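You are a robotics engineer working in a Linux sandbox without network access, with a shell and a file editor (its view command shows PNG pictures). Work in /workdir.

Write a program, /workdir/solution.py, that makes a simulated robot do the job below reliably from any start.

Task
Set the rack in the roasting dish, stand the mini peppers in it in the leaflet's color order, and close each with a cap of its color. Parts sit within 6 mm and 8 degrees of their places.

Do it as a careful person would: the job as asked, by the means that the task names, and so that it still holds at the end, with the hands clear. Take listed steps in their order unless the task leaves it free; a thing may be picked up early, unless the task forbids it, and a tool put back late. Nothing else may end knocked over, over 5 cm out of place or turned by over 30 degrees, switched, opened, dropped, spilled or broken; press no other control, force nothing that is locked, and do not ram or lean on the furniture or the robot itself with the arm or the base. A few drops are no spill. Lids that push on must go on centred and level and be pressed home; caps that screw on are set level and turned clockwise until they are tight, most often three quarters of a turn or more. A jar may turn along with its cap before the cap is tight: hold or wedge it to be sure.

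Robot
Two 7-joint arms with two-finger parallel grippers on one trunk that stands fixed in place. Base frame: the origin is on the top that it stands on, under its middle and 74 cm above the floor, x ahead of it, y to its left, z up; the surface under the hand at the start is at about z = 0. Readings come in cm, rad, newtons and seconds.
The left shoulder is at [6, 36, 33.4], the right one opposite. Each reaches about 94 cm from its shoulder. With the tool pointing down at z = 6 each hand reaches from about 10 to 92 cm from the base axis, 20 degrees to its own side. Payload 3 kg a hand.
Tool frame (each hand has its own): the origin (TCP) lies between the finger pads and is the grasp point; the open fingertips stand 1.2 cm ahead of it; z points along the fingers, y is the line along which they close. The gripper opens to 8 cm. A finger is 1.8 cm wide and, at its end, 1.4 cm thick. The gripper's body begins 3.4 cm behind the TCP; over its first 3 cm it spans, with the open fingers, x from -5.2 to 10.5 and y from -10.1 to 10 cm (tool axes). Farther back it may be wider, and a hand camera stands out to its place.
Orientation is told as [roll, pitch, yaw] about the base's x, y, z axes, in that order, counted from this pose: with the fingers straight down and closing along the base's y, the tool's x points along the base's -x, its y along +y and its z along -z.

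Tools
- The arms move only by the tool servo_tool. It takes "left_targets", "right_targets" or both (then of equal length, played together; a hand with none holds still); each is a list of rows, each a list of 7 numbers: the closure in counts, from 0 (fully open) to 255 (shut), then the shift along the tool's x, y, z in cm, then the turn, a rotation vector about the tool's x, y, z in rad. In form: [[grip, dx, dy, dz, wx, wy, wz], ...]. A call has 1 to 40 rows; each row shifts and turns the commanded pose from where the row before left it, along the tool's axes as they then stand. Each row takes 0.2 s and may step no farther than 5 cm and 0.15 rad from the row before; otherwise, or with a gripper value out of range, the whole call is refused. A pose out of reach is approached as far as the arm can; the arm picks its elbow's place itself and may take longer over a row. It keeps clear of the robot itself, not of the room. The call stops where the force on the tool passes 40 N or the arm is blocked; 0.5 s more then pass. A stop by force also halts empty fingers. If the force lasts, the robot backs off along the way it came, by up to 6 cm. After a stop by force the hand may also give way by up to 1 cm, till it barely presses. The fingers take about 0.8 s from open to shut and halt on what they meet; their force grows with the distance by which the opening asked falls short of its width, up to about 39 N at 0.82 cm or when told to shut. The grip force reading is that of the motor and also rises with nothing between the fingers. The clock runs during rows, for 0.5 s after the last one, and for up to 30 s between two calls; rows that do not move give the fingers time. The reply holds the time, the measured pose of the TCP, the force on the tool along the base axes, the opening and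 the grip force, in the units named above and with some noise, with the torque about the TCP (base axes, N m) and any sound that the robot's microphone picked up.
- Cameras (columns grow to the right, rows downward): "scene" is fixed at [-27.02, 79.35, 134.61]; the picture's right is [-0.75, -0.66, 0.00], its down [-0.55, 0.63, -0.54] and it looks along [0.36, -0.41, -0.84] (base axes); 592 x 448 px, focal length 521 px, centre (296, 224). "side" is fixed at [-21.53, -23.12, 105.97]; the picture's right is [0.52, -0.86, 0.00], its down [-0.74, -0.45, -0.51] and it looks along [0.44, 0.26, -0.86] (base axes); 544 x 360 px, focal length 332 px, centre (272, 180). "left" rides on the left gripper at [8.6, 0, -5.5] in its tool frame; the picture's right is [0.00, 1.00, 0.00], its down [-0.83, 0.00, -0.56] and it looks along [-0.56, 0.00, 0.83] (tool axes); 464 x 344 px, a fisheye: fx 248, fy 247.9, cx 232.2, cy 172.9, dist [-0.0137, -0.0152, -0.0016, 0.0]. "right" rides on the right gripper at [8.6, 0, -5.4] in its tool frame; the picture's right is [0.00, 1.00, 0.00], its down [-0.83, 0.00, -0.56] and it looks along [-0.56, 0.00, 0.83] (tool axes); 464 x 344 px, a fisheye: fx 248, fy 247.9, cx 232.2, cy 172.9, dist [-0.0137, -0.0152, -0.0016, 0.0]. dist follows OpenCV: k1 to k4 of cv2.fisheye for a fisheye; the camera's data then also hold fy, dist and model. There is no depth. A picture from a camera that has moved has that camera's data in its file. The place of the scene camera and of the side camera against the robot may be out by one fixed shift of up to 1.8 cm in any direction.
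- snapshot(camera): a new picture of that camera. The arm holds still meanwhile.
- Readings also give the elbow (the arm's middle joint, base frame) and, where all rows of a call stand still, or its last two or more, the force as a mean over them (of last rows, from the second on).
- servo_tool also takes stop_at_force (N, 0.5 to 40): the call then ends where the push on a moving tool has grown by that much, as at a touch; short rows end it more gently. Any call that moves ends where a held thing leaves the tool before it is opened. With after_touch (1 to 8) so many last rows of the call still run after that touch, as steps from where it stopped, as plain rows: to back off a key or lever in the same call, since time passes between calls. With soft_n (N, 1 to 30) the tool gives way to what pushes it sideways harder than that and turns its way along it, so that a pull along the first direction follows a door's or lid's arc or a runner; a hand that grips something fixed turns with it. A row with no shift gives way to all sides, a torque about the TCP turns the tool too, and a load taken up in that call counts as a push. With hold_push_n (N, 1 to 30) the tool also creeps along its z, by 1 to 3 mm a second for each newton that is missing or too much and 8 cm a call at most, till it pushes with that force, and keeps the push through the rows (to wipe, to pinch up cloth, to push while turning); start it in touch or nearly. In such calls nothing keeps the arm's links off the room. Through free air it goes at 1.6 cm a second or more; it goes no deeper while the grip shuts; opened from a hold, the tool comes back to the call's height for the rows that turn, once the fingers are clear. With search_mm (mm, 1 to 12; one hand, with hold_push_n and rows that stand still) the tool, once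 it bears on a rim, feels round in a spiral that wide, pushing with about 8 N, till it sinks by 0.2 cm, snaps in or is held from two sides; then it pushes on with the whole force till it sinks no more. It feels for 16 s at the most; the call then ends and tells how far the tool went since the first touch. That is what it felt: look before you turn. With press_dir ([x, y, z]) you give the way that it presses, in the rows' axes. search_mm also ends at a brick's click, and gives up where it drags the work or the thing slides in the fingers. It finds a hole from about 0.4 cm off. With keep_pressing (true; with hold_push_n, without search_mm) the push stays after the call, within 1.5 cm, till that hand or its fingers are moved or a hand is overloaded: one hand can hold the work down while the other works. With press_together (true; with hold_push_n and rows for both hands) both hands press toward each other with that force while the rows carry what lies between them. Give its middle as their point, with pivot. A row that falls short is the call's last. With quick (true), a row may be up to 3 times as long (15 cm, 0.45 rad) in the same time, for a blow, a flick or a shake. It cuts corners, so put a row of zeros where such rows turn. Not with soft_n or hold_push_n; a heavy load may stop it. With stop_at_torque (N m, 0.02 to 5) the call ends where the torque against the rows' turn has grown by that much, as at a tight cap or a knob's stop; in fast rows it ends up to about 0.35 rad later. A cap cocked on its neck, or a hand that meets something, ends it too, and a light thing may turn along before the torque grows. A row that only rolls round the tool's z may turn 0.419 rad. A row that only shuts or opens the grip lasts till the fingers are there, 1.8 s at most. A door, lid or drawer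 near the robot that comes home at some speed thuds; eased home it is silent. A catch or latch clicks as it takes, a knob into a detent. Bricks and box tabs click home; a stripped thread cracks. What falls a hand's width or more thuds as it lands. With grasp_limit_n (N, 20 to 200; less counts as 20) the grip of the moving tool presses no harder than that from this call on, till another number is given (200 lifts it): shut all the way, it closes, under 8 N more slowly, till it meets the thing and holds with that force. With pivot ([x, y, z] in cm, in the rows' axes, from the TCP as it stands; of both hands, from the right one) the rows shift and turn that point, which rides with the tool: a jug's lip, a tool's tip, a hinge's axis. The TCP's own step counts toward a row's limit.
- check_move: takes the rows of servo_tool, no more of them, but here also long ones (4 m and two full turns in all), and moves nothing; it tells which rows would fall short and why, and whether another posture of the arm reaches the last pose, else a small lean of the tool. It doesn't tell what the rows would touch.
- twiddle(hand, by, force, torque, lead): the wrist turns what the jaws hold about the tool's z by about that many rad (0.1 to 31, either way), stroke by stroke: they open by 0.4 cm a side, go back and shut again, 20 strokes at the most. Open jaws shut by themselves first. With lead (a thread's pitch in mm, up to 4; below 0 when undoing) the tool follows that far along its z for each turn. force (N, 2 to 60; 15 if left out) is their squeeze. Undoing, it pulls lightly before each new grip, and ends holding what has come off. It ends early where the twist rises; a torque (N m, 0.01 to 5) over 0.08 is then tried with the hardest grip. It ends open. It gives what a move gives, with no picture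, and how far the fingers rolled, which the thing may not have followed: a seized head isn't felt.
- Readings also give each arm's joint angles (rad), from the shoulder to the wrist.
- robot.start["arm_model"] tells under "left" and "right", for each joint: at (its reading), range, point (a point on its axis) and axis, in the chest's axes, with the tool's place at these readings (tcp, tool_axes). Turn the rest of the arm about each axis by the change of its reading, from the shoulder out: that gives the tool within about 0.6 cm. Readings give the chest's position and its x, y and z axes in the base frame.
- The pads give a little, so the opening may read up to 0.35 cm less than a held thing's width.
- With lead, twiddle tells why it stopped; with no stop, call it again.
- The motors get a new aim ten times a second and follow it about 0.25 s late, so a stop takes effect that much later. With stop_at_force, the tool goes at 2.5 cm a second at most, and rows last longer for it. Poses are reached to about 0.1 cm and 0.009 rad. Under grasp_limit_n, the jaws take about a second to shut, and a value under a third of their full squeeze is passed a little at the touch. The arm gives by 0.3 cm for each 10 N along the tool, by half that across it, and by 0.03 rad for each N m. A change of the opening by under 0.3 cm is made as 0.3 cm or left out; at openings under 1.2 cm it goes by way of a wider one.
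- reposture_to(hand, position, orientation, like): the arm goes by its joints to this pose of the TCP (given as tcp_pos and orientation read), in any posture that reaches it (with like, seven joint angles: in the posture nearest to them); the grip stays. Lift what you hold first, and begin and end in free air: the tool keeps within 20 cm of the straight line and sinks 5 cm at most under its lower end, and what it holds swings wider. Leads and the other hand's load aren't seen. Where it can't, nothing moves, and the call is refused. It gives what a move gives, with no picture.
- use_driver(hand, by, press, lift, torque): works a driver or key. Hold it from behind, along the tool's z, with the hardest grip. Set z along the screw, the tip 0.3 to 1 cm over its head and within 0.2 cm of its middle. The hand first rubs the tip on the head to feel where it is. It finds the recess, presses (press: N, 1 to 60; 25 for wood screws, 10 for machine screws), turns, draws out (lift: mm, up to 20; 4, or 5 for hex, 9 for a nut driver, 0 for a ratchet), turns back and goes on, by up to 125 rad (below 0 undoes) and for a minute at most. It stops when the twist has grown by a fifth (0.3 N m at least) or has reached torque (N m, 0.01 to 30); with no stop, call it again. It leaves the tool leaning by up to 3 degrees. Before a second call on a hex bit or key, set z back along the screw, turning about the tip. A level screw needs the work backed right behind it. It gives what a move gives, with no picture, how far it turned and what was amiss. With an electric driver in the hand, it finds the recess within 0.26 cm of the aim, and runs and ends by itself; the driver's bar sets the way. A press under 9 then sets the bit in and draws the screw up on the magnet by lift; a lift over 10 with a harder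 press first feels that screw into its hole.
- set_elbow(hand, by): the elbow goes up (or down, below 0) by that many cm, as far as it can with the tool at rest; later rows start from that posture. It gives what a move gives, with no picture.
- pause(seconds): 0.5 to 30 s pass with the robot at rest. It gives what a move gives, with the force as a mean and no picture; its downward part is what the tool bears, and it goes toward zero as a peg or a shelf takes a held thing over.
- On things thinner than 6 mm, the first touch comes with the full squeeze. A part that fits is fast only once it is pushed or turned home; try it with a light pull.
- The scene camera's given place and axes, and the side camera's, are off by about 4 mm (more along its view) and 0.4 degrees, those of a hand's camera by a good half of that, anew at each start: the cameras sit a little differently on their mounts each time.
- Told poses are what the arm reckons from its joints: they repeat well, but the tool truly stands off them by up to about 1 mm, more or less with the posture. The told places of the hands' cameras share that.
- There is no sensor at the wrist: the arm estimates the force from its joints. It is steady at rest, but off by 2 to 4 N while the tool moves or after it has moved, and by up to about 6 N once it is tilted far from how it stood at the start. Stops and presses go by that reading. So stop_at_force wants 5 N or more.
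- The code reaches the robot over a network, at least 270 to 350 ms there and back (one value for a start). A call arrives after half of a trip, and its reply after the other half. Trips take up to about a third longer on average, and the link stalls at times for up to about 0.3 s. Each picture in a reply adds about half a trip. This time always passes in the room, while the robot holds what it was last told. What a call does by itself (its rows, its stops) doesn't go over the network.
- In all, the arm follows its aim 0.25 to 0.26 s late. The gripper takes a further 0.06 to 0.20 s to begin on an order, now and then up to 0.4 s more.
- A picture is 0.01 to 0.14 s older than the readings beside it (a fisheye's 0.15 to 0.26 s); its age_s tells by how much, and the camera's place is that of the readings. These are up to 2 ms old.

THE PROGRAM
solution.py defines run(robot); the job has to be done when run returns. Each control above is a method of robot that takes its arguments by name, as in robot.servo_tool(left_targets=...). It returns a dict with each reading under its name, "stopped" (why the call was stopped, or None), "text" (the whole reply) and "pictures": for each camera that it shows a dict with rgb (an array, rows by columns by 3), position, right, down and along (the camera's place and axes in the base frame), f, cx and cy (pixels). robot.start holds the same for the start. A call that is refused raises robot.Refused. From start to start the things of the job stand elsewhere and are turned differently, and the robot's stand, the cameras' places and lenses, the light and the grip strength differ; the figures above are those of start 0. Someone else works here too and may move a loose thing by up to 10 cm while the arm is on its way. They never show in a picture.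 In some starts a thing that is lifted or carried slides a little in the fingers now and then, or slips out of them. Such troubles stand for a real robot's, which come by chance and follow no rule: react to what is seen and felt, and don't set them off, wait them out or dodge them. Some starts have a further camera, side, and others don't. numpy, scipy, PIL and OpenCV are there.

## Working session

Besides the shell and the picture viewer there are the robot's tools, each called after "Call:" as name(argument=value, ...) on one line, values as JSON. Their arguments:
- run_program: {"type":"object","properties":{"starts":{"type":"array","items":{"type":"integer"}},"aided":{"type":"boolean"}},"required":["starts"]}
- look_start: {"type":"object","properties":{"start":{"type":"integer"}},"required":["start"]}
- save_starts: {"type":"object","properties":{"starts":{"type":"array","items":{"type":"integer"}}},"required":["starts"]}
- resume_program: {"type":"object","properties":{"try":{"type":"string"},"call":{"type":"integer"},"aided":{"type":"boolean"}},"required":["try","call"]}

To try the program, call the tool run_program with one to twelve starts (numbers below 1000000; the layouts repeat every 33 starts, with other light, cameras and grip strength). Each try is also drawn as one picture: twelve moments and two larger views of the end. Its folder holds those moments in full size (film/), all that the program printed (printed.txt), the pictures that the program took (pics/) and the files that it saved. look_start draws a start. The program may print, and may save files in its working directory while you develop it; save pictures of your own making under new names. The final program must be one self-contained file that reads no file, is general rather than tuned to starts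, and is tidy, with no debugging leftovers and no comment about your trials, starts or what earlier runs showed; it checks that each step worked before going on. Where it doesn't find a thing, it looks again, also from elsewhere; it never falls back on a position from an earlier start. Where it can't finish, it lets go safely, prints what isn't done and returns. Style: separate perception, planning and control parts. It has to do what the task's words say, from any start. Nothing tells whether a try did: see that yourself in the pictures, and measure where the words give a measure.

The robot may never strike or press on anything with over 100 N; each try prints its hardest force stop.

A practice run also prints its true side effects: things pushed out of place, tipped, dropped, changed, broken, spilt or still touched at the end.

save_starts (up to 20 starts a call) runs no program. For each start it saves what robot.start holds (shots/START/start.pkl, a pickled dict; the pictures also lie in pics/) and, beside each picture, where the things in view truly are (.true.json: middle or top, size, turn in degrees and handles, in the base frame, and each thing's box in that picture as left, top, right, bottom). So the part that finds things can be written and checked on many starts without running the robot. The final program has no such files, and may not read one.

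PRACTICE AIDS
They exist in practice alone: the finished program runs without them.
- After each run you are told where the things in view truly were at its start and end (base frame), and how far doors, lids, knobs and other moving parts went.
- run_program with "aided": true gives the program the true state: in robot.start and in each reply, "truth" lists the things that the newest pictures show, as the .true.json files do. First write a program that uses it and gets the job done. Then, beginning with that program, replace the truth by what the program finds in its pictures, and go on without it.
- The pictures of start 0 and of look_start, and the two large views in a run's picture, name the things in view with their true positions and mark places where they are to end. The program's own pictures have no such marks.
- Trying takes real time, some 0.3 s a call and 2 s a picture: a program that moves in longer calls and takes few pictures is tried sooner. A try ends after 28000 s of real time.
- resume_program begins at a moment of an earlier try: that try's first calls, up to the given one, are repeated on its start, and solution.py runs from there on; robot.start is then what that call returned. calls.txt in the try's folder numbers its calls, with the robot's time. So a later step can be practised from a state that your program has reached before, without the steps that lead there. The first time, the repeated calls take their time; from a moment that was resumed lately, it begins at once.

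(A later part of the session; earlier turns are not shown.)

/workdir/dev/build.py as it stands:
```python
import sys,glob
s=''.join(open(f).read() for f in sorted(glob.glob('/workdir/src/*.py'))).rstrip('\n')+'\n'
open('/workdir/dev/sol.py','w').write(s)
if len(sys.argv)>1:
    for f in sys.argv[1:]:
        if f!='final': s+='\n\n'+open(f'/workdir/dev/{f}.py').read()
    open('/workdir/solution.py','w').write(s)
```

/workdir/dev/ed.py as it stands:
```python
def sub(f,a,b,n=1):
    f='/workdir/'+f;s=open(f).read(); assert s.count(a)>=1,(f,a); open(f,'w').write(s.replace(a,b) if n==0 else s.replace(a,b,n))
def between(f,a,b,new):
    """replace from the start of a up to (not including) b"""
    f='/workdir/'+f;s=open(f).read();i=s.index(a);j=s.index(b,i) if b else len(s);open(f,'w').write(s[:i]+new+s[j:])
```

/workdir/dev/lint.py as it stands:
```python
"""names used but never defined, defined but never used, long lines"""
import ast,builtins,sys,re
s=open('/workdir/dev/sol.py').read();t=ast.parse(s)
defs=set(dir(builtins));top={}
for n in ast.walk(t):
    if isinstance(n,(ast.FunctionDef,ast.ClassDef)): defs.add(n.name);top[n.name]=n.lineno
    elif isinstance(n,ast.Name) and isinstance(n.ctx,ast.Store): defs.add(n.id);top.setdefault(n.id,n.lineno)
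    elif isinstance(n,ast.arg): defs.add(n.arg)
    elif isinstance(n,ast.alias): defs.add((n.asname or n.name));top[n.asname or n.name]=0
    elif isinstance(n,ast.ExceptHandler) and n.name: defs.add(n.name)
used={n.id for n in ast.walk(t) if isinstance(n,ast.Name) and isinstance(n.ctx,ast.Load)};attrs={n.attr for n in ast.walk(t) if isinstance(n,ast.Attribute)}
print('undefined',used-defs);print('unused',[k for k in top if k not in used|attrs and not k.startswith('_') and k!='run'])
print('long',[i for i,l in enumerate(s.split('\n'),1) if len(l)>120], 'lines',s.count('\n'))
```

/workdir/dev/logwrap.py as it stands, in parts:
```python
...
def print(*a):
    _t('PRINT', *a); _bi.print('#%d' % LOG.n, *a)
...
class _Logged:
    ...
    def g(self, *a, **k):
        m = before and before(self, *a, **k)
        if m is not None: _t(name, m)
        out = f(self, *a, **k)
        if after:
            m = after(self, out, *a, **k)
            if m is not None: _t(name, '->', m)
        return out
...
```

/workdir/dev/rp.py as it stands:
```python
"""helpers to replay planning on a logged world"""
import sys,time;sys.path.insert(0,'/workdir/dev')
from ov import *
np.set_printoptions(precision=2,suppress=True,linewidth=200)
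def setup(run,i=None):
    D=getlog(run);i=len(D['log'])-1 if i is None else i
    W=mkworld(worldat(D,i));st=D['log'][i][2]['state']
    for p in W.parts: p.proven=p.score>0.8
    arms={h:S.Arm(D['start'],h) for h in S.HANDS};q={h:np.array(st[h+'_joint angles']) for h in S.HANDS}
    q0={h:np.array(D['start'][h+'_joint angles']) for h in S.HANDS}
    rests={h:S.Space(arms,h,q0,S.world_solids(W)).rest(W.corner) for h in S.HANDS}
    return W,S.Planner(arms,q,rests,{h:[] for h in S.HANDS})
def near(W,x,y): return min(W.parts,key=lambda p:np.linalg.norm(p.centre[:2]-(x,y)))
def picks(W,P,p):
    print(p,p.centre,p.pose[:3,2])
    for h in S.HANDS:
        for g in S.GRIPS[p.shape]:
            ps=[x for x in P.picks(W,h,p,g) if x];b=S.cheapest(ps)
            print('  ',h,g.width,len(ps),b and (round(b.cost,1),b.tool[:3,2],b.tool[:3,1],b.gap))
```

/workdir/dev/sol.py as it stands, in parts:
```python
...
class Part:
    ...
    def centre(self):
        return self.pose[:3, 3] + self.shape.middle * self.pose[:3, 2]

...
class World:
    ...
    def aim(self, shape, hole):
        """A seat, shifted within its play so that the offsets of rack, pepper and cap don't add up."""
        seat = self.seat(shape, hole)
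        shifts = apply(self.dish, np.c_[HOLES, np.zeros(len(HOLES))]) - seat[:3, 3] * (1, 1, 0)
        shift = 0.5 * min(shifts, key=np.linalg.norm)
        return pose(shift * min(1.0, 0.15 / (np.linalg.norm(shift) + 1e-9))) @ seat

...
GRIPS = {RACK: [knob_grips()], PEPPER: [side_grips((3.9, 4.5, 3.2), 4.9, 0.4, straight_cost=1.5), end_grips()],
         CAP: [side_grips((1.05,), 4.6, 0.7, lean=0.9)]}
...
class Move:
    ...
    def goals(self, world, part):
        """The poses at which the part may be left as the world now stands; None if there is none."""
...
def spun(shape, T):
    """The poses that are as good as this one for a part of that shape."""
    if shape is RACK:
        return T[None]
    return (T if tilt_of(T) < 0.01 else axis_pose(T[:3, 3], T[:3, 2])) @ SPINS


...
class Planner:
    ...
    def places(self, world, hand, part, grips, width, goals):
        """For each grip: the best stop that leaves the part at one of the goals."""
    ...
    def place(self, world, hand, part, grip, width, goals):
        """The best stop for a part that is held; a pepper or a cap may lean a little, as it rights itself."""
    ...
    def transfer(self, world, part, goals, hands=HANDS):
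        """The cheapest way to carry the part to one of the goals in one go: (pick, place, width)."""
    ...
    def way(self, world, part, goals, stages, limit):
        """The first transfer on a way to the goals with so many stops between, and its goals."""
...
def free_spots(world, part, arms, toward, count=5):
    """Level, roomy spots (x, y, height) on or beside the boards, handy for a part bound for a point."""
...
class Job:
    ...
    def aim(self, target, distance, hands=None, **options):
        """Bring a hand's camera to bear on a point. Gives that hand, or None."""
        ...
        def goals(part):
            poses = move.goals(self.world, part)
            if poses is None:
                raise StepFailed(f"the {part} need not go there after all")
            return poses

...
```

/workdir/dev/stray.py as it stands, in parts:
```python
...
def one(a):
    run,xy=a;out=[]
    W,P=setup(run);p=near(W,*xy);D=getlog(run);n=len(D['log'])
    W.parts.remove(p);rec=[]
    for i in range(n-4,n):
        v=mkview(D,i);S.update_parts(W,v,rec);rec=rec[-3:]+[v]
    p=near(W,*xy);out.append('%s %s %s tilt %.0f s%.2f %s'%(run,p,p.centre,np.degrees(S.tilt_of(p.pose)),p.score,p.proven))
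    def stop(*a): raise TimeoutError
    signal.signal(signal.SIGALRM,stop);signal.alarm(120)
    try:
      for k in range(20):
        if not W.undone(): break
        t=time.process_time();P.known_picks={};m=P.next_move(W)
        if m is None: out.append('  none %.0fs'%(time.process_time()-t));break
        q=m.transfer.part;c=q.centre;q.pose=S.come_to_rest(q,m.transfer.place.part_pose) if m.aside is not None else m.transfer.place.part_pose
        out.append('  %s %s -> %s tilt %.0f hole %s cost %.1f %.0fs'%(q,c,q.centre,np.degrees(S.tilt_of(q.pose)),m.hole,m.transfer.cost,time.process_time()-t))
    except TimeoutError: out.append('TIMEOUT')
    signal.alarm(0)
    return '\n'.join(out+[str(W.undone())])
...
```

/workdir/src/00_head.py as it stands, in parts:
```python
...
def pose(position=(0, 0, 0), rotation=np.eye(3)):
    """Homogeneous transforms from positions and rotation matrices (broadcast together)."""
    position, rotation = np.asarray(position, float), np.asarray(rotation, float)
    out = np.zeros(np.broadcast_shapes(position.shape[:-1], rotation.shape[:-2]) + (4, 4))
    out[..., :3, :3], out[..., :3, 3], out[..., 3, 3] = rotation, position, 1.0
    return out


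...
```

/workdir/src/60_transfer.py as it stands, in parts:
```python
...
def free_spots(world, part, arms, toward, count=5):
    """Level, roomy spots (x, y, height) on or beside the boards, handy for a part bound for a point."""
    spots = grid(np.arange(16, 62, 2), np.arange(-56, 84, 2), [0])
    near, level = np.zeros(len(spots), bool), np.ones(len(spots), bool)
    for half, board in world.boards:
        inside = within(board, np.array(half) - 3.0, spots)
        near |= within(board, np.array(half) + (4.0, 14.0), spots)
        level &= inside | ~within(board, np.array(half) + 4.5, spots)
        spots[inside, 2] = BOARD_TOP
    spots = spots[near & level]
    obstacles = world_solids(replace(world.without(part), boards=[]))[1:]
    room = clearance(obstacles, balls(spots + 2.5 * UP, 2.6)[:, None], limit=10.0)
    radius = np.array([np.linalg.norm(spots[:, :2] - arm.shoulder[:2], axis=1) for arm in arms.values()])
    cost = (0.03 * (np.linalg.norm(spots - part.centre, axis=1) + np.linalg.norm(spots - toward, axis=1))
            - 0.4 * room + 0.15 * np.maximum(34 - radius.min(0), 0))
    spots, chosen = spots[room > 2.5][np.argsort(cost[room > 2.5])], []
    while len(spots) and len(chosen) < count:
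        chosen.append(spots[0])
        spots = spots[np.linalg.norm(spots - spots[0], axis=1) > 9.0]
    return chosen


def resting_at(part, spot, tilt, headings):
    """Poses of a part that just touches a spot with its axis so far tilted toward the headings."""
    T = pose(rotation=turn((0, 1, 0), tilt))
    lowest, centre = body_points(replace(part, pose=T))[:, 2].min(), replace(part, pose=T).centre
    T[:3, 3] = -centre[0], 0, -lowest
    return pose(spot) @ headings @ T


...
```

```bash
cd /workdir/dev; cat > q.py <<'EOF'
from rp import *
W,P=setup('035_start277')
for xy,to in (((22.67,36.48),None),((22.64,36.7),(24,64,0)),((26.1,33.2),(55.8,58.9,0))):
    ps=[p for p in W.parts if np.linalg.norm(p.centre[:2]-xy)<1];p=max(ps,key=lambda p:p.centre[2]);p.pose=S.pose(to or (38,56,1))
p=near(W,24,64);goals=S.spun(S.PEPPER,W.aim(S.PEPPER,7));print(p,goals[0,:3,3])
picks(W,P,p)
for h in S.HANDS:
    t=time.process_time();g=S.GRIPS[S.PEPPER][0];pl=[x for x in P.places(W,h,p,g.tools,g.width,goals) if x];print(h,len(pl),sorted(round(x.cost,1) for x in pl)[:5],time.process_time()-t)
t=time.process_time();T=P.transfer(W,p,goals);print(T and T.cost,time.process_time()-t)
for st,lim in((1,9),(1,18)):
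    t=time.process_time();w=P.way(W,p,goals,st,lim);print(st,lim,w and (w[0].cost,w[0].place.part_pose[:3,3]),time.process_time()-t,flush=True)
print(S.free_spots(W,p,P.arms,goals[0,:3,3]))
EOF
OMP_NUM_THREADS=1 timeout 400 python3 q.py
```

```text
orange pepper [22.65 36.7   0.4 ]
orange pepper [24.  64.   2.9] [0. 0. 1.]
   left 4.9 35 (np.float64(2.5), array([-0.17,  0.04, -0.98]), array([0.26, 0.97, 0.  ]), 7.300000000000001)
   left 5.6 0 None
   right 4.9 0 None
   right 5.6 0 None
left 0 [] 0.18872815300000045
right 1 [np.float64(4.9)] 0.1754520940000006
None 0.13707192199999962
1 9 None 17.289060507000002
1 18 None 17.756983230000003
[array([24., 66.,  0.]), array([30., 74.,  0.]), array([40., 72.,  1.]), array([22., 80.,  0.]), array([56., 74.,  0.])]
```

```bash
cd /workdir/dev && cat > x.py <<'EOF'
from ed import *
between('src/60_transfer.py','''    spots, chosen = spots[room > 2.5]''','''

def resting_at''','''    shared, chosen = radius.max(0) < 65, []
    for i in np.argsort(cost):
        wanted = len(chosen) < count or shared[i] and not shared[chosen].any()
        if wanted and room[i] > 2.5 and np.all(np.linalg.norm(spots[chosen] - spots[i], axis=1) > 9.0):
            chosen.append(i)
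    return spots[chosen]
''')
sub('src/60_transfer.py','''handy for a part bound for a point."""''','''handy for a part bound for a point.
    If both arms reach none of the best, one that they do is added."""''')
EOF
python3 x.py; cd ..; python3 dev/build.py logwrap drop; python3 dev/lint.py; cd dev; sed -i 's/^    W.parts.remove(p);rec=\[\]/    rec=[]\n    if "278" in run or "280" in run: W.parts.remove(p)/; s/^    for i in range(n-4,n):/    for i in range(n-8,n):/' stray.py;  OMP_NUM_THREADS=1 timeout 500 python3 stray.py
```

```text
undefined set()
unused []
long [] lines 2606
035_start277 yellow cap [26.1  33.2   4.78] tilt 124 s0.96 True
  orange cap [22.67 36.48  6.5 ] -> [38.  56.   2.2] tilt 0 hole None cost 8.5 1s
  orange pepper [22.64 36.7   3.3 ] -> [24.  64.   2.9] tilt 0 hole None cost 10.7 3s
  yellow pepper [31.4  28.83  3.31] -> [30.  -8.   3.9] tilt 0 hole None cost 6.6 2s
  yellow cap [26.1  33.2   4.78] -> [55.76 58.91  1.2 ] tilt 0 hole None cost 21.8 0s
  yellow pepper [30.  -8.   3.9] -> [31.33 28.8   3.3 ] tilt 0 hole 2 cost 4.9 5s
  orange pepper [24.  64.   2.9] -> [26.  -8.   3.9] tilt 0 hole None cost 4.9 14s
  orange pepper [26.  -8.   3.9] -> [22.65 36.7   3.3 ] tilt 0 hole 7 cost 7.4 3s
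  orange cap [38.  56.   2.2] -> [22.67 36.73  6.5 ] tilt 0 hole 7 cost 7.8 0s
  yellow cap [55.76 58.91  1.2 ] -> [31.35 28.81  6.5 ] tilt 0 hole 2 cost 5.6 0s
[]
035_start278 yellow cap [32.78  8.82  4.84] tilt 128 s0.76 True
  red cap [28.51  6.49  6.5 ] -> [ 34.  -16.    2.2] tilt 0 hole None cost 3.6 2s
  orange cap [37.11  6.33  6.5 ] -> [ 50.  -18.    1.2] tilt 0 hole None cost 3.7 2s
  orange pepper [36.99  6.2   3.3 ] -> [ 44.  -32.    2.9] tilt 0 hole None cost 3.7 2s
  red pepper [28.41  6.49  3.3 ] -> [ 24.  -10.    3.9] tilt 0 hole None cost 3.4 2s
  yellow cap [32.78  8.82  4.84] -> [44.   49.06  2.2 ] tilt 0 hole None cost 17.0 1s
  red pepper [ 24.  -10.    3.9] -> [28.53  6.32  3.3 ] tilt 0 hole 4 cost 3.3 4s
  orange pepper [ 44.  -32.    2.9] -> [37.13  6.33  3.3 ] tilt 0 hole 0 cost 3.6 2s
  yellow cap [44.   49.06  2.2 ] -> [37.09 22.4   6.5 ] tilt 0 hole 2 cost 3.5 1s
  red cap [ 34.  -16.    2.2] -> [28.5   6.34  6.5 ] tilt 0 hole 4 cost 3.7 1s
  orange cap [ 50.  -18.    1.2] -> [37.1   6.34  6.5 ] tilt 0 hole 0 cost 3.9 1s
[]
035_start280 yellow cap [34.96 23.83  5.07] tilt 127 s0.91 False
  none 1s
['yellow cap 3']
034_start267 green cap [32.92 18.53  5.18] tilt 89 s0.97 True
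  yellow cap [34.03 22.68  6.5 ] -> [46.  48.   2.2] tilt 0 hole None cost 4.2 1s
  yellow pepper [34.03 22.78  3.29] -> [34.  58.   2.9] tilt 0 hole None cost 4.2 1s
  green cap [32.92 18.53  5.18] -> [ 34.5  -16.14   2.2 ] tilt 0 hole None cost 11.4 1s
  yellow pepper [34.  58.   2.9] -> [34.07 22.78  3.3 ] tilt 0 hole 2 cost 4.0 2s
  yellow cap [46.  48.   2.2] -> [34.09 22.77  6.5 ] tilt 0 hole 2 cost 4.2 1s
  green cap [ 34.5  -16.14   2.2 ] -> [35.02 14.77  6.5 ] tilt 0 hole 1 cost 4.3 1s
[]
```

```bash
cd /workdir; export OMP_NUM_THREADS=1; python3 dev/build.py logwrap drop; python3 dev/lint.py; ls runs | tail -5; wc -l src/*.py; df -h /workdir | tail -1
```

```text
undefined set()
unused []
long [] lines 2606
035_start276
035_start277
035_start278
035_start279
035_start280
   121 src/00_head.py
   187 src/10_model.py
   199 src/20_view.py
   229 src/25_things.py
   370 src/30_parts.py
   174 src/35_eyes.py
   139 src/40_arm.py
   125 src/45_solids.py
   159 src/50_plan.py
   343 src/60_transfer.py
    81 src/70_control.py
   479 src/80_job.py
  2606 total
/dev/vda        252G   15G   67G  18% /
```

Call:
run_program(starts=[277,278,280,267,281,282,283,284], aided=true)

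```text
start 277: the program ran to its end; ended at 1111 s after 522 calls; force stops 0; side effects: none; picture: runs/036_start277/film.png
truly, at the start (base frame, cm): cream roasting dish middle [27.3, 24.8, 1.7], turned -89.0 degrees; steel pepper rack middle [22.7, 64.0, 2.5], turned -87.0 degrees; red mini pepper middle [15.9, -2.3, 3.8], turned 20.0 degrees; red pepper cap middle [46.9, 59.6, 2.9], turned -90.0 degrees; yellow mini pepper middle [24.0, -3.9, 3.8], turned 164.0 degrees; yellow pepper cap middle [38.2, 50.7, 2.9], turned 123.0 degrees; green mini pepper middle [39.5, -34.9, 2.3], turned -96.0 degrees; green pepper cap middle [38.1, 81.4, 2.1], turned 122.0 degrees; orange mini pepper middle [20.1, -21.5, 3.8], turned -15.0 degrees; orange pepper cap middle [46.9, 69.2, 2.9], turned 21.0 degrees; orange mini pepper middle [40.7, -11.1, 2.3], turned -91.0 degrees; orange pepper cap middle [52.6, 50.8, 2.3], turned -23.0 degrees; green mini pepper middle [11.0, -15.6, 2.8], turned -159.0 degrees; green pepper cap middle [39.0, 59.6, 2.9], turned 110.0 degrees; yellow mini pepper middle [20.1, -29.5, 3.8], turned 60.0 degrees; yellow pepper cap middle [52.6, 79.1, 2.3], turned -76.0 degrees
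truly, at the end (base frame, cm): cream roasting dish middle [27.3, 24.8, 1.7], turned -89.0 degrees; steel pepper rack middle [27.2, 24.8, 2.9], turned -90.0 degrees; red mini pepper middle [23.0, 12.7, 3.2], turned 38.0 degrees; red pepper cap middle [23.1, 12.7, 7.3], turned -155.0 degrees; yellow mini pepper middle [23.0, 20.7, 3.2], turned 162.0 degrees; yellow pepper cap middle [23.0, 20.9, 7.3], turned 63.0 degrees; green mini pepper middle [23.0, 28.8, 3.2], turned 128.0 degrees; green pepper cap middle [22.9, 28.7, 7.3], turned 163.0 degrees; orange mini pepper middle [22.6, 36.7, 3.2], turned -50.0 degrees; orange pepper cap middle [22.5, 36.5, 7.3], turned -29.0 degrees; orange mini pepper middle [31.6, 12.9, 3.2], turned 53.0 degrees; orange pepper cap middle [31.5, 12.7, 7.3], turned 125.0 degrees; green mini pepper middle [31.3, 20.9, 3.2], turned 160.0 degrees; green pepper cap middle [31.4, 20.8, 7.3], turned 150.0 degrees; yellow mini pepper middle [31.5, 29.0, 3.2], turned -11.0 degrees; yellow pepper cap middle [31.4, 28.9, 7.3], turned 110.0 degrees
#59 Trying again: the orange pepper can't be taken as it lies.
#72 Trying again: the orange pepper slipped out of the fingers.
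#206 Trying again: the orange pepper could not be set down there.
#260 DROP orange pepper [12.4  0.4 13.3]
#263 Trying again: the orange pepper slipped out of the fingers.
#432 DROP green cap [ 5.4  7.4 16.4]
#435 Trying again: the green cap slipped out of the fingers.
#522 The job is done.
cpu 116 pics 101 t 1110.4 MB 330

start 278: the program ran to its end; ended at 737 s after 352 calls; force stops 0; side effects: none; picture: runs/036_start278/film.png
truly, at the start (base frame, cm): cream roasting dish middle [32.8, 18.1, 1.7], turned -90.0 degrees; steel pepper rack middle [27.4, 61.2, 2.5], turned -92.0 degrees; red mini pepper middle [21.9, -17.6, 3.8], turned 92.0 degrees; red pepper cap middle [51.9, 54.6, 2.9], turned -90.0 degrees; yellow mini pepper middle [29.8, -10.5, 3.8], turned -176.0 degrees; yellow pepper cap middle [44.0, 46.9, 2.9], turned -50.0 degrees; green mini pepper middle [44.3, -34.8, 2.3], turned -92.0 degrees; green pepper cap middle [44.0, 70.2, 2.9], turned -10.0 degrees; orange mini pepper middle [17.8, -24.6, 2.8], turned 178.0 degrees; orange pepper cap middle [51.9, 62.4, 2.9], turned 30.0 degrees; orange mini pepper middle [33.3, -18.5, 3.8], turned 10.0 degrees; orange pepper cap middle [57.6, 45.6, 2.3], turned -20.0 degrees; green mini pepper middle [14.8, -13.7, 2.8], turned 94.0 degrees; green pepper cap middle [44.0, 54.6, 2.9], turned 110.0 degrees; yellow mini pepper middle [27.5, -36.4, 3.8], turned -169.0 degrees; yellow pepper cap middle [54.8, 76.3, 2.1], turned 75.0 degrees
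truly, at the end (base frame, cm): cream roasting dish middle [32.8, 18.1, 1.7], turned -90.0 degrees; steel pepper rack middle [32.8, 18.2, 2.9], turned -90.0 degrees; red mini pepper middle [28.5, 6.2, 3.2], turned 52.0 degrees; red pepper cap middle [51.9, 54.6, 2.9], turned -90.0 degrees; yellow mini pepper middle [28.3, 14.2, 3.2], turned 164.0 degrees; yellow pepper cap middle [28.4, 14.3, 7.3], turned -120.0 degrees; green mini pepper middle [28.4, 22.2, 3.2], turned 16.0 degrees; green pepper cap middle [28.4, 22.3, 7.3], turned 64.0 degrees; orange mini pepper middle [37.4, 6.5, 3.2], turned -154.0 degrees; orange pepper cap middle [28.4, 30.2, 7.3], turned -7.0 degrees; orange mini pepper middle [28.6, 30.1, 3.2], turned -14.0 degrees; orange pepper cap middle [57.6, 45.6, 2.3], turned -20.0 degrees; green mini pepper middle [37.1, 14.3, 3.2], turned 11.0 degrees; green pepper cap middle [44.0, 54.6, 2.9], turned 110.0 degrees; yellow mini pepper middle [37.1, 22.2, 3.2], turned 53.0 degrees; yellow pepper cap middle [30.8, 26.8, 4.2], turned -129.0 degrees
#103 DROP yellow pepper [ 5.5 -3.3 13.3]
#106 Trying again: the yellow pepper slipped out of the fingers.
#318 DROP yellow cap [-7.3  2.8 16.4]
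#321 Trying again: the yellow cap slipped out of the fingers.
#331 Trying again: the green cap need not go there after all.
#352 Not in place: orange cap 1, green cap 2, yellow cap 3, red cap 5.
cpu 109 pics 88 t 736.3 MB 317

start 280: the program ran to its end; ended at 953 s after 420 calls; force stops 0; side effects: none; picture: runs/036_start280/film.png
truly, at the start (base frame, cm): cream roasting dish middle [26.9, 24.4, 1.7], turned -87.0 degrees; steel pepper rack middle [23.1, 63.6, 2.5], turned -92.0 degrees; red mini pepper middle [10.2, -3.9, 2.8], turned 137.0 degrees; red pepper cap middle [50.2, 60.3, 2.9], turned -4.0 degrees; yellow mini pepper middle [29.3, -1.2, 3.8], turned -14.0 degrees; yellow pepper cap middle [41.0, 52.9, 2.9], turned -48.0 degrees; green mini pepper middle [29.4, -32.4, 3.8], turned 69.0 degrees; green pepper cap middle [40.3, 76.2, 2.9], turned -8.0 degrees; orange mini pepper middle [9.9, -18.5, 2.8], turned -81.0 degrees; orange pepper cap middle [51.1, 69.0, 2.9], turned -100.0 degrees; orange mini pepper middle [33.4, -9.8, 3.8], turned 87.0 degrees; orange pepper cap middle [48.9, 53.2, 2.9], turned 72.0 degrees; green mini pepper middle [20.2, -4.7, 3.8], turned 36.0 degrees; green pepper cap middle [40.8, 60.7, 2.9], turned 112.0 degrees; yellow mini pepper middle [20.5, -28.7, 3.8], turned 61.0 degrees; yellow pepper cap middle [49.8, 79.2, 2.9], turned -132.0 degrees
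truly, at the end (base frame, cm): cream roasting dish middle [26.9, 24.4, 1.7], turned -87.0 degrees; steel pepper rack middle [26.8, 24.5, 2.9], turned -88.0 degrees; red mini pepper middle [30.5, 36.5, 3.2], turned -146.0 degrees; red pepper cap middle [23.3, 12.1, 7.3], turned 4.0 degrees; yellow mini pepper middle [31.1, 28.6, 3.2], turned -59.0 degrees; yellow pepper cap middle [22.9, 20.2, 7.3], turned -122.0 degrees; green mini pepper middle [22.4, 28.1, 3.2], turned 24.0 degrees; green pepper cap middle [22.5, 28.1, 7.3], turned -170.0 degrees; orange mini pepper middle [31.8, 12.6, 3.2], turned -143.0 degrees; orange pepper cap middle [22.0, 36.2, 7.3], turned 166.0 degrees; orange mini pepper middle [22.0, 36.2, 3.2], turned 107.0 degrees; orange pepper cap middle [48.9, 53.2, 2.9], turned 72.0 degrees; green mini pepper middle [31.4, 20.6, 3.2], turned -26.0 degrees; green pepper cap middle [26.4, 21.2, 5.4], turned 5.0 degrees; yellow mini pepper middle [22.8, 20.2, 3.2], turned -80.0 degrees; yellow pepper cap middle [31.2, 28.6, 7.3], turned 139.0 degrees
#165 DROP green pepper [ 4.9  1.2 13.3]
#168 Trying again: the green pepper slipped out of the fingers.
#208 Trying again: the fingers closed to 0.0 cm on the green pepper.
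#351 DROP green cap [ 3.   1.3 16.5]
#354 Trying again: the green cap slipped out of the fingers.
#368 Trying again: the red cap need not go there after all.
#371 Trying again: the green pepper need not go there after all.
#375 Trying again: the red cap need not go there after all.
#378 Trying again: the green pepper need not go there after all.
#381 Trying again: the yellow cap need not go there after all.
#384 Trying again: the green pepper need not go there after all.
#392 Trying again: the yellow cap need not go there after all.
#399 Trying again: the green pepper need not go there after all.
#403 Trying again: the yellow cap need not go there after all.
#405 Trying again: the red cap need not go there after all.
#409 Trying again: the yellow cap need not go there after all.
#412 Trying again: the green pepper need not go there after all.
#415 Trying again: the red cap need not go there after all.
#418 Trying again: the green pepper need not go there after all.
#420 Not in place: orange cap 1, green cap 2.
cpu 195 pics 98 t 952.5 MB 329

start 267: the program ran to its end; ended at 837 s after 384 calls; force stops 0; side effects: none; picture: runs/036_start267/film.png
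truly, at the start (base frame, cm): cream roasting dish middle [30.3, 18.4, 1.7], turned -83.0 degrees; steel pepper rack middle [28.5, 63.0, 2.5], turned -92.0 degrees; red mini pepper middle [24.7, -22.2, 3.8], turned -7.0 degrees; red pepper cap middle [54.0, 54.9, 2.9], turned -86.0 degrees; yellow mini pepper middle [28.8, -10.1, 3.8], turned 171.0 degrees; yellow pepper cap middle [46.6, 46.7, 2.9], turned -46.0 degrees; green mini pepper middle [44.2, -38.7, 2.3], turned 66.0 degrees; green pepper cap middle [44.8, 73.3, 2.9], turned -128.0 degrees; orange mini pepper middle [17.0, -24.9, 2.8], turned -12.0 degrees; orange pepper cap middle [53.5, 62.6, 2.9], turned 34.0 degrees; orange mini pepper middle [33.6, -19.7, 3.8], turned 10.0 degrees; orange pepper cap middle [54.5, 47.2, 2.9], turned 74.0 degrees; green mini pepper middle [16.4, -11.4, 2.8], turned -80.0 degrees; green pepper cap middle [46.1, 54.4, 2.9], turned 114.0 degrees; yellow mini pepper middle [20.8, -37.1, 3.8], turned -79.0 degrees; yellow pepper cap middle [52.8, 76.7, 2.3], turned 114.0 degrees
truly, at the end (base frame, cm): cream roasting dish middle [30.3, 18.4, 1.7], turned -83.0 degrees; steel pepper rack middle [30.3, 18.2, 2.9], turned -83.0 degrees; red mini pepper middle [27.5, 5.8, 3.2], turned 55.0 degrees; red pepper cap middle [27.6, 5.7, 7.3], turned 172.0 degrees; yellow mini pepper middle [26.5, 13.8, 3.2], turned -153.0 degrees; yellow pepper cap middle [26.4, 13.9, 7.3], turned -51.0 degrees; green mini pepper middle [25.5, 21.5, 3.2], turned 130.0 degrees; green pepper cap middle [25.7, 21.5, 7.3], turned 130.0 degrees; orange mini pepper middle [24.6, 29.7, 3.2], turned -88.0 degrees; orange pepper cap middle [24.5, 29.8, 7.3], turned -128.0 degrees; orange mini pepper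 middle [35.9, 6.8, 3.2], turned 22.0 degrees; orange pepper cap middle [36.0, 6.8, 7.3], turned 93.0 degrees; green mini pepper middle [35.0, 14.8, 3.2], turned -13.0 degrees; green pepper cap middle [35.1, 14.8, 7.3], turned 22.0 degrees; yellow mini pepper middle [34.2, 22.7, 3.2], turned -147.0 degrees; yellow pepper cap middle [34.1, 22.7, 7.3], turned 51.0 degrees
#152 DROP green pepper [ 5.6  6.8 13.3]
#155 Trying again: the green pepper slipped out of the fingers.
#305 DROP yellow cap [-5.1  7.5 16.5]
#308 Trying again: the yellow cap slipped out of the fingers.
#384 The job is done.
cpu 88 pics 83 t 836.6 MB 326

start 281: the program ran to its end; ended at 1229 s after 566 calls; force stops 0; side effects: none; picture: runs/036_start281/film.png
truly, at the start (base frame, cm): cream roasting dish middle [26.3, 19.6, 1.7], turned -94.0 degrees; steel pepper rack middle [23.0, 60.3, 2.5], turned -93.0 degrees; red mini pepper middle [66.6, -25.8, 2.3], turned 155.0 degrees; red pepper cap middle [46.9, 54.6, 2.9], turned -90.0 degrees; yellow mini pepper middle [32.4, -12.6, 3.8], turned -84.0 degrees; yellow pepper cap middle [39.0, 46.9, 2.9], turned -50.0 degrees; green mini pepper middle [31.4, -39.4, 3.8], turned 56.0 degrees; green pepper cap middle [38.5, 76.4, 2.1], turned -148.0 degrees; orange mini pepper middle [29.2, -16.6, 3.3], turned -102.0 degrees; orange pepper cap middle [46.9, 62.4, 2.9], turned 30.0 degrees; orange mini pepper middle [33.2, -21.1, 3.8], turned -44.0 degrees; orange pepper cap middle [52.8, 46.8, 2.1], turned 109.0 degrees; green mini pepper middle [18.8, -10.1, 3.8], turned 49.0 degrees; green pepper cap middle [39.0, 54.6, 2.9], turned 110.0 degrees; yellow mini pepper middle [19.6, -36.1, 3.8], turned 52.0 degrees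; yellow pepper cap middle [48.3, 76.0, 2.4], turned -131.0 degrees
truly, at the end (base frame, cm): cream roasting dish middle [26.3, 19.6, 1.7], turned -94.0 degrees; steel pepper rack middle [26.5, 19.6, 2.9], turned -94.0 degrees; red mini pepper middle [46.3, -23.9, 2.8], turned 58.0 degrees; red pepper cap middle [46.9, 54.6, 2.9], turned -90.0 degrees; yellow mini pepper middle [30.9, 23.3, 3.2], turned -138.0 degrees; yellow pepper cap middle [39.0, 46.9, 2.9], turned -50.0 degrees; green mini pepper middle [22.5, 24.1, 3.2], turned 37.0 degrees; green pepper cap middle [38.5, 76.4, 2.1], turned -148.0 degrees; orange mini pepper middle [21.2, 7.7, 3.5], turned -162.0 degrees; orange pepper cap middle [46.9, 62.4, 2.9], turned 30.0 degrees; orange mini pepper middle [23.0, 31.9, 3.2], turned -63.0 degrees; orange pepper cap middle [52.8, 46.8, 2.1], turned 109.0 degrees; green mini pepper middle [30.5, 15.5, 3.2], turned 80.0 degrees; green pepper cap middle [39.0, 54.6, 2.9], turned 110.0 degrees; yellow mini pepper middle [22.1, 16.0, 3.2], turned 53.0 degrees; yellow pepper cap middle [48.3, 76.0, 2.4], turned -131.0 degrees
#185 DROP orange pepper [ 8.3  7.3 13.1]
#188 Trying again: the orange pepper slipped out of the fingers.
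#566 Not in place: orange pepper 1, red pepper 5, orange cap 1, green cap 2, yellow cap 3, red cap 4, red cap 5, yellow cap 6, green cap 7, orange cap 8.
cpu 206 pics 144 t 1228.4 MB 376

start 282: the program ran to its end; ended at 916 s after 407 calls; force stops 0; side effects: none; picture: runs/036_start282/film.png
truly, at the start (base frame, cm): cream roasting dish middle [31.4, 18.1, 1.7], turned -93.0 degrees; steel pepper rack middle [27.6, 60.1, 2.5], turned -92.0 degrees; red mini pepper middle [24.7, -18.5, 3.8], turned -90.0 degrees; red pepper cap middle [54.6, 57.0, 2.9], turned -88.0 degrees; yellow mini pepper middle [44.7, -11.8, 2.3], turned -97.0 degrees; yellow pepper cap middle [47.0, 48.9, 2.9], turned -48.0 degrees; green mini pepper middle [44.7, -33.7, 2.3], turned 85.0 degrees; green pepper cap middle [46.0, 72.2, 2.9], turned -8.0 degrees; orange mini pepper middle [23.4, -26.2, 3.8], turned -77.0 degrees; orange pepper cap middle [54.3, 64.8, 2.9], turned 32.0 degrees; orange mini pepper middle [33.3, -18.5, 3.8], turned 10.0 degrees; orange pepper cap middle [57.1, 47.0, 2.9], turned -51.0 degrees; green mini pepper middle [14.9, -12.2, 2.8], turned 169.0 degrees; green pepper cap middle [46.7, 56.7, 2.9], turned 112.0 degrees; yellow mini pepper middle [24.0, -37.0, 3.8], turned 117.0 degrees; yellow pepper cap middle [55.1, 76.1, 2.9], turned 53.0 degrees
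truly, at the end (base frame, cm): cream roasting dish middle [31.4, 18.1, 1.7], turned -93.0 degrees; steel pepper rack middle [31.5, 18.0, 2.9], turned -92.0 degrees; red mini pepper middle [26.5, 6.2, 3.2], turned -73.0 degrees; red pepper cap middle [26.6, 6.3, 7.3], turned 160.0 degrees; yellow mini pepper middle [35.9, 22.0, 3.2], turned 110.0 degrees; yellow pepper cap middle [26.7, 14.3, 7.3], turned -124.0 degrees; green mini pepper middle [35.5, 13.8, 3.2], turned 91.0 degrees; green pepper cap middle [27.1, 22.3, 7.3], turned -114.0 degrees; orange mini pepper middle [27.6, 30.3, 3.2], turned -135.0 degrees; orange pepper cap middle [27.5, 30.2, 7.3], turned -47.0 degrees; orange mini pepper middle [35.2, 5.8, 3.2], turned 176.0 degrees; orange pepper cap middle [35.1, 5.7, 7.3], turned -83.0 degrees; green mini pepper middle [27.2, 22.2, 3.2], turned 118.0 degrees; green pepper cap middle [35.4, 13.9, 7.3], turned 104.0 degrees; yellow mini pepper middle [26.8, 14.3, 3.2], turned -16.0 degrees; yellow pepper cap middle [35.8, 22.1, 7.3], turned 77.0 degrees
#137 Trying again: the green pepper can't be taken as it lies.
#146 DROP orange pepper [ 9.3  7.6 13.3]
#149 Trying again: the orange pepper slipped out of the fingers.
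#344 DROP red cap [11.9 -5.9 16.5]
#347 Trying again: the red cap slipped out of the fingers.
#407 The job is done.
cpu 104 pics 87 t 915.9 MB 328

start 283: the program ran to its end; ended at 2078 s after 1072 calls; force stops 0; side effects: none; picture: runs/036_start283/film.png
truly, at the start (base frame, cm): cream roasting dish middle [30.6, 7.1, 1.7], turned -95.0 degrees; steel pepper rack middle [28.0, 50.4, 2.5], turned -91.0 degrees; red mini pepper middle [17.7, -42.5, 2.8], turned -170.0 degrees; red pepper cap middle [51.6, 46.0, 2.9], turned -91.0 degrees; yellow mini pepper middle [36.9, -19.4, 3.8], turned -35.0 degrees; yellow pepper cap middle [43.6, 38.3, 2.9], turned -51.0 degrees; green mini pepper middle [25.5, -39.0, 3.8], turned -5.0 degrees; green pepper cap middle [43.4, 67.6, 2.3], turned 80.0 degrees; orange mini pepper middle [14.9, -24.2, 2.8], turned 75.0 degrees; orange pepper cap middle [57.5, 54.7, 2.3], turned 170.0 degrees; orange mini pepper middle [30.8, -51.5, 2.8], turned 139.0 degrees; orange pepper cap middle [54.8, 36.9, 2.9], turned 47.0 degrees; green mini pepper middle [24.2, -26.3, 3.8], turned -13.0 degrees; green pepper cap middle [43.7, 46.1, 2.9], turned 109.0 degrees; yellow mini pepper middle [13.8, -52.4, 2.3], turned 113.0 degrees; yellow pepper cap middle [57.9, 64.2, 2.1], turned 66.0 degrees
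truly, at the end (base frame, cm): cream roasting dish middle [30.6, 7.1, 1.7], turned -95.0 degrees; steel pepper rack middle [30.5, 7.0, 2.9], turned -94.0 degrees; red mini pepper middle [35.9, 18.4, 3.2], turned 148.0 degrees; red pepper cap middle [35.7, 18.5, 7.3], turned -86.0 degrees; yellow mini pepper middle [26.0, 3.6, 3.2], turned 64.0 degrees; yellow pepper cap middle [25.9, 3.6, 7.3], turned -117.0 degrees; green mini pepper middle [26.7, 11.3, 3.2], turned 10.0 degrees; green pepper cap middle [34.7, 2.7, 7.3], turned -69.0 degrees; orange mini pepper middle [33.8, -5.4, 3.2], turned 97.0 degrees; orange pepper cap middle [27.2, 19.3, 7.3], turned -89.0 degrees; orange mini pepper middle [27.2, 19.5, 3.2], turned -179.0 degrees; orange pepper cap middle [40.7, -5.2, 1.4], turned -86.0 degrees; green mini pepper middle [34.6, 2.8, 3.2], turned -29.0 degrees; green pepper cap middle [26.7, 11.4, 7.3], turned 32.0 degrees; yellow mini pepper middle [35.2, 10.7, 3.2], turned -115.0 degrees; yellow pepper cap middle [35.2, 10.8, 7.3], turned 18.0 degrees
#218 DROP yellow pepper [-5.1  5.5 13.3]
#221 Trying again: the yellow pepper slipped out of the fingers.
#392 DROP orange cap [12.   7.6 16.4]
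#395 Trying again: the orange cap slipped out of the fingers.
#498 Trying again: the red cap need not go there after all.
#526 Trying again: the orange cap is not where it was.
#592 Trying again: no cap can be brought to its place.
#819 Trying again: the orange cap is not where it was.
#865 Trying again: no cap can be brought to its place.
#1072 Not in place: orange cap 1.
cpu 206 pics 334 t 2077.7 MB 578

start 284: the program ran to its end; ended at 841 s after 387 calls; force stops 0; side effects: none; picture: runs/036_start284/film.png
truly, at the start (base frame, cm): cream roasting dish middle [27.1, 23.4, 1.7], turned -89.0 degrees; steel pepper rack middle [23.0, 64.9, 2.5], turned -92.0 degrees; red mini pepper middle [19.7, -13.4, 3.8], turned -88.0 degrees; red pepper cap middle [46.9, 59.6, 2.9], turned -90.0 degrees; yellow mini pepper middle [30.0, -9.8, 3.8], turned -117.0 degrees; yellow pepper cap middle [39.0, 51.9, 2.9], turned -50.0 degrees; green mini pepper middle [40.4, -28.1, 2.3], turned 105.0 degrees; green pepper cap middle [39.0, 77.5, 2.9], turned 112.0 degrees; orange mini pepper middle [12.6, -12.8, 2.8], turned 10.0 degrees; orange pepper cap middle [52.7, 67.3, 2.3], turned 95.0 degrees; orange mini pepper middle [32.9, -19.4, 3.8], turned -91.0 degrees; orange pepper cap middle [46.9, 51.9, 2.9], turned 70.0 degrees; green mini pepper middle [16.8, -3.5, 3.8], turned -31.0 degrees; green pepper cap middle [39.0, 59.6, 2.9], turned 110.0 degrees; yellow mini pepper middle [20.8, -40.7, 2.3], turned 8.0 degrees; yellow pepper cap middle [52.6, 77.2, 2.3], turned -16.0 degrees
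truly, at the end (base frame, cm): cream roasting dish middle [27.1, 23.4, 1.7], turned -89.0 degrees; steel pepper rack middle [27.1, 23.3, 2.9], turned -89.0 degrees; red mini pepper middle [31.0, 35.5, 3.2], turned -33.0 degrees; red pepper cap middle [31.0, 35.5, 7.3], turned -96.0 degrees; yellow mini pepper middle [22.8, 19.2, 3.2], turned -125.0 degrees; yellow pepper cap middle [22.8, 19.2, 7.3], turned -137.0 degrees; green mini pepper middle [31.1, 19.2, 3.2], turned 127.0 degrees; green pepper cap middle [22.5, 27.4, 7.3], turned -8.0 degrees; orange mini pepper middle [22.4, 35.3, 3.2], turned -27.0 degrees; orange pepper cap middle [22.4, 35.2, 7.3], turned -92.0 degrees; orange mini pepper middle [31.4, 11.4, 3.2], turned -162.0 degrees; orange pepper cap middle [31.5, 11.3, 7.3], turned -4.0 degrees; green mini pepper middle [22.6, 27.2, 3.2], turned -132.0 degrees; green pepper cap middle [31.2, 19.2, 7.3], turned 127.0 degrees; yellow mini pepper middle [31.5, 27.1, 3.2], turned -63.0 degrees; yellow pepper cap middle [31.5, 27.3, 7.3], turned 141.0 degrees
#177 DROP green pepper [ 4.4  5.2 13.1]
#180 Trying again: the green pepper slipped out of the fingers.
#286 DROP red cap [-15.    5.6  16.5]
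#289 Trying again: the red cap slipped out of the fingers.
#387 The job is done.
cpu 93 pics 83 t 841.0 MB 314
```

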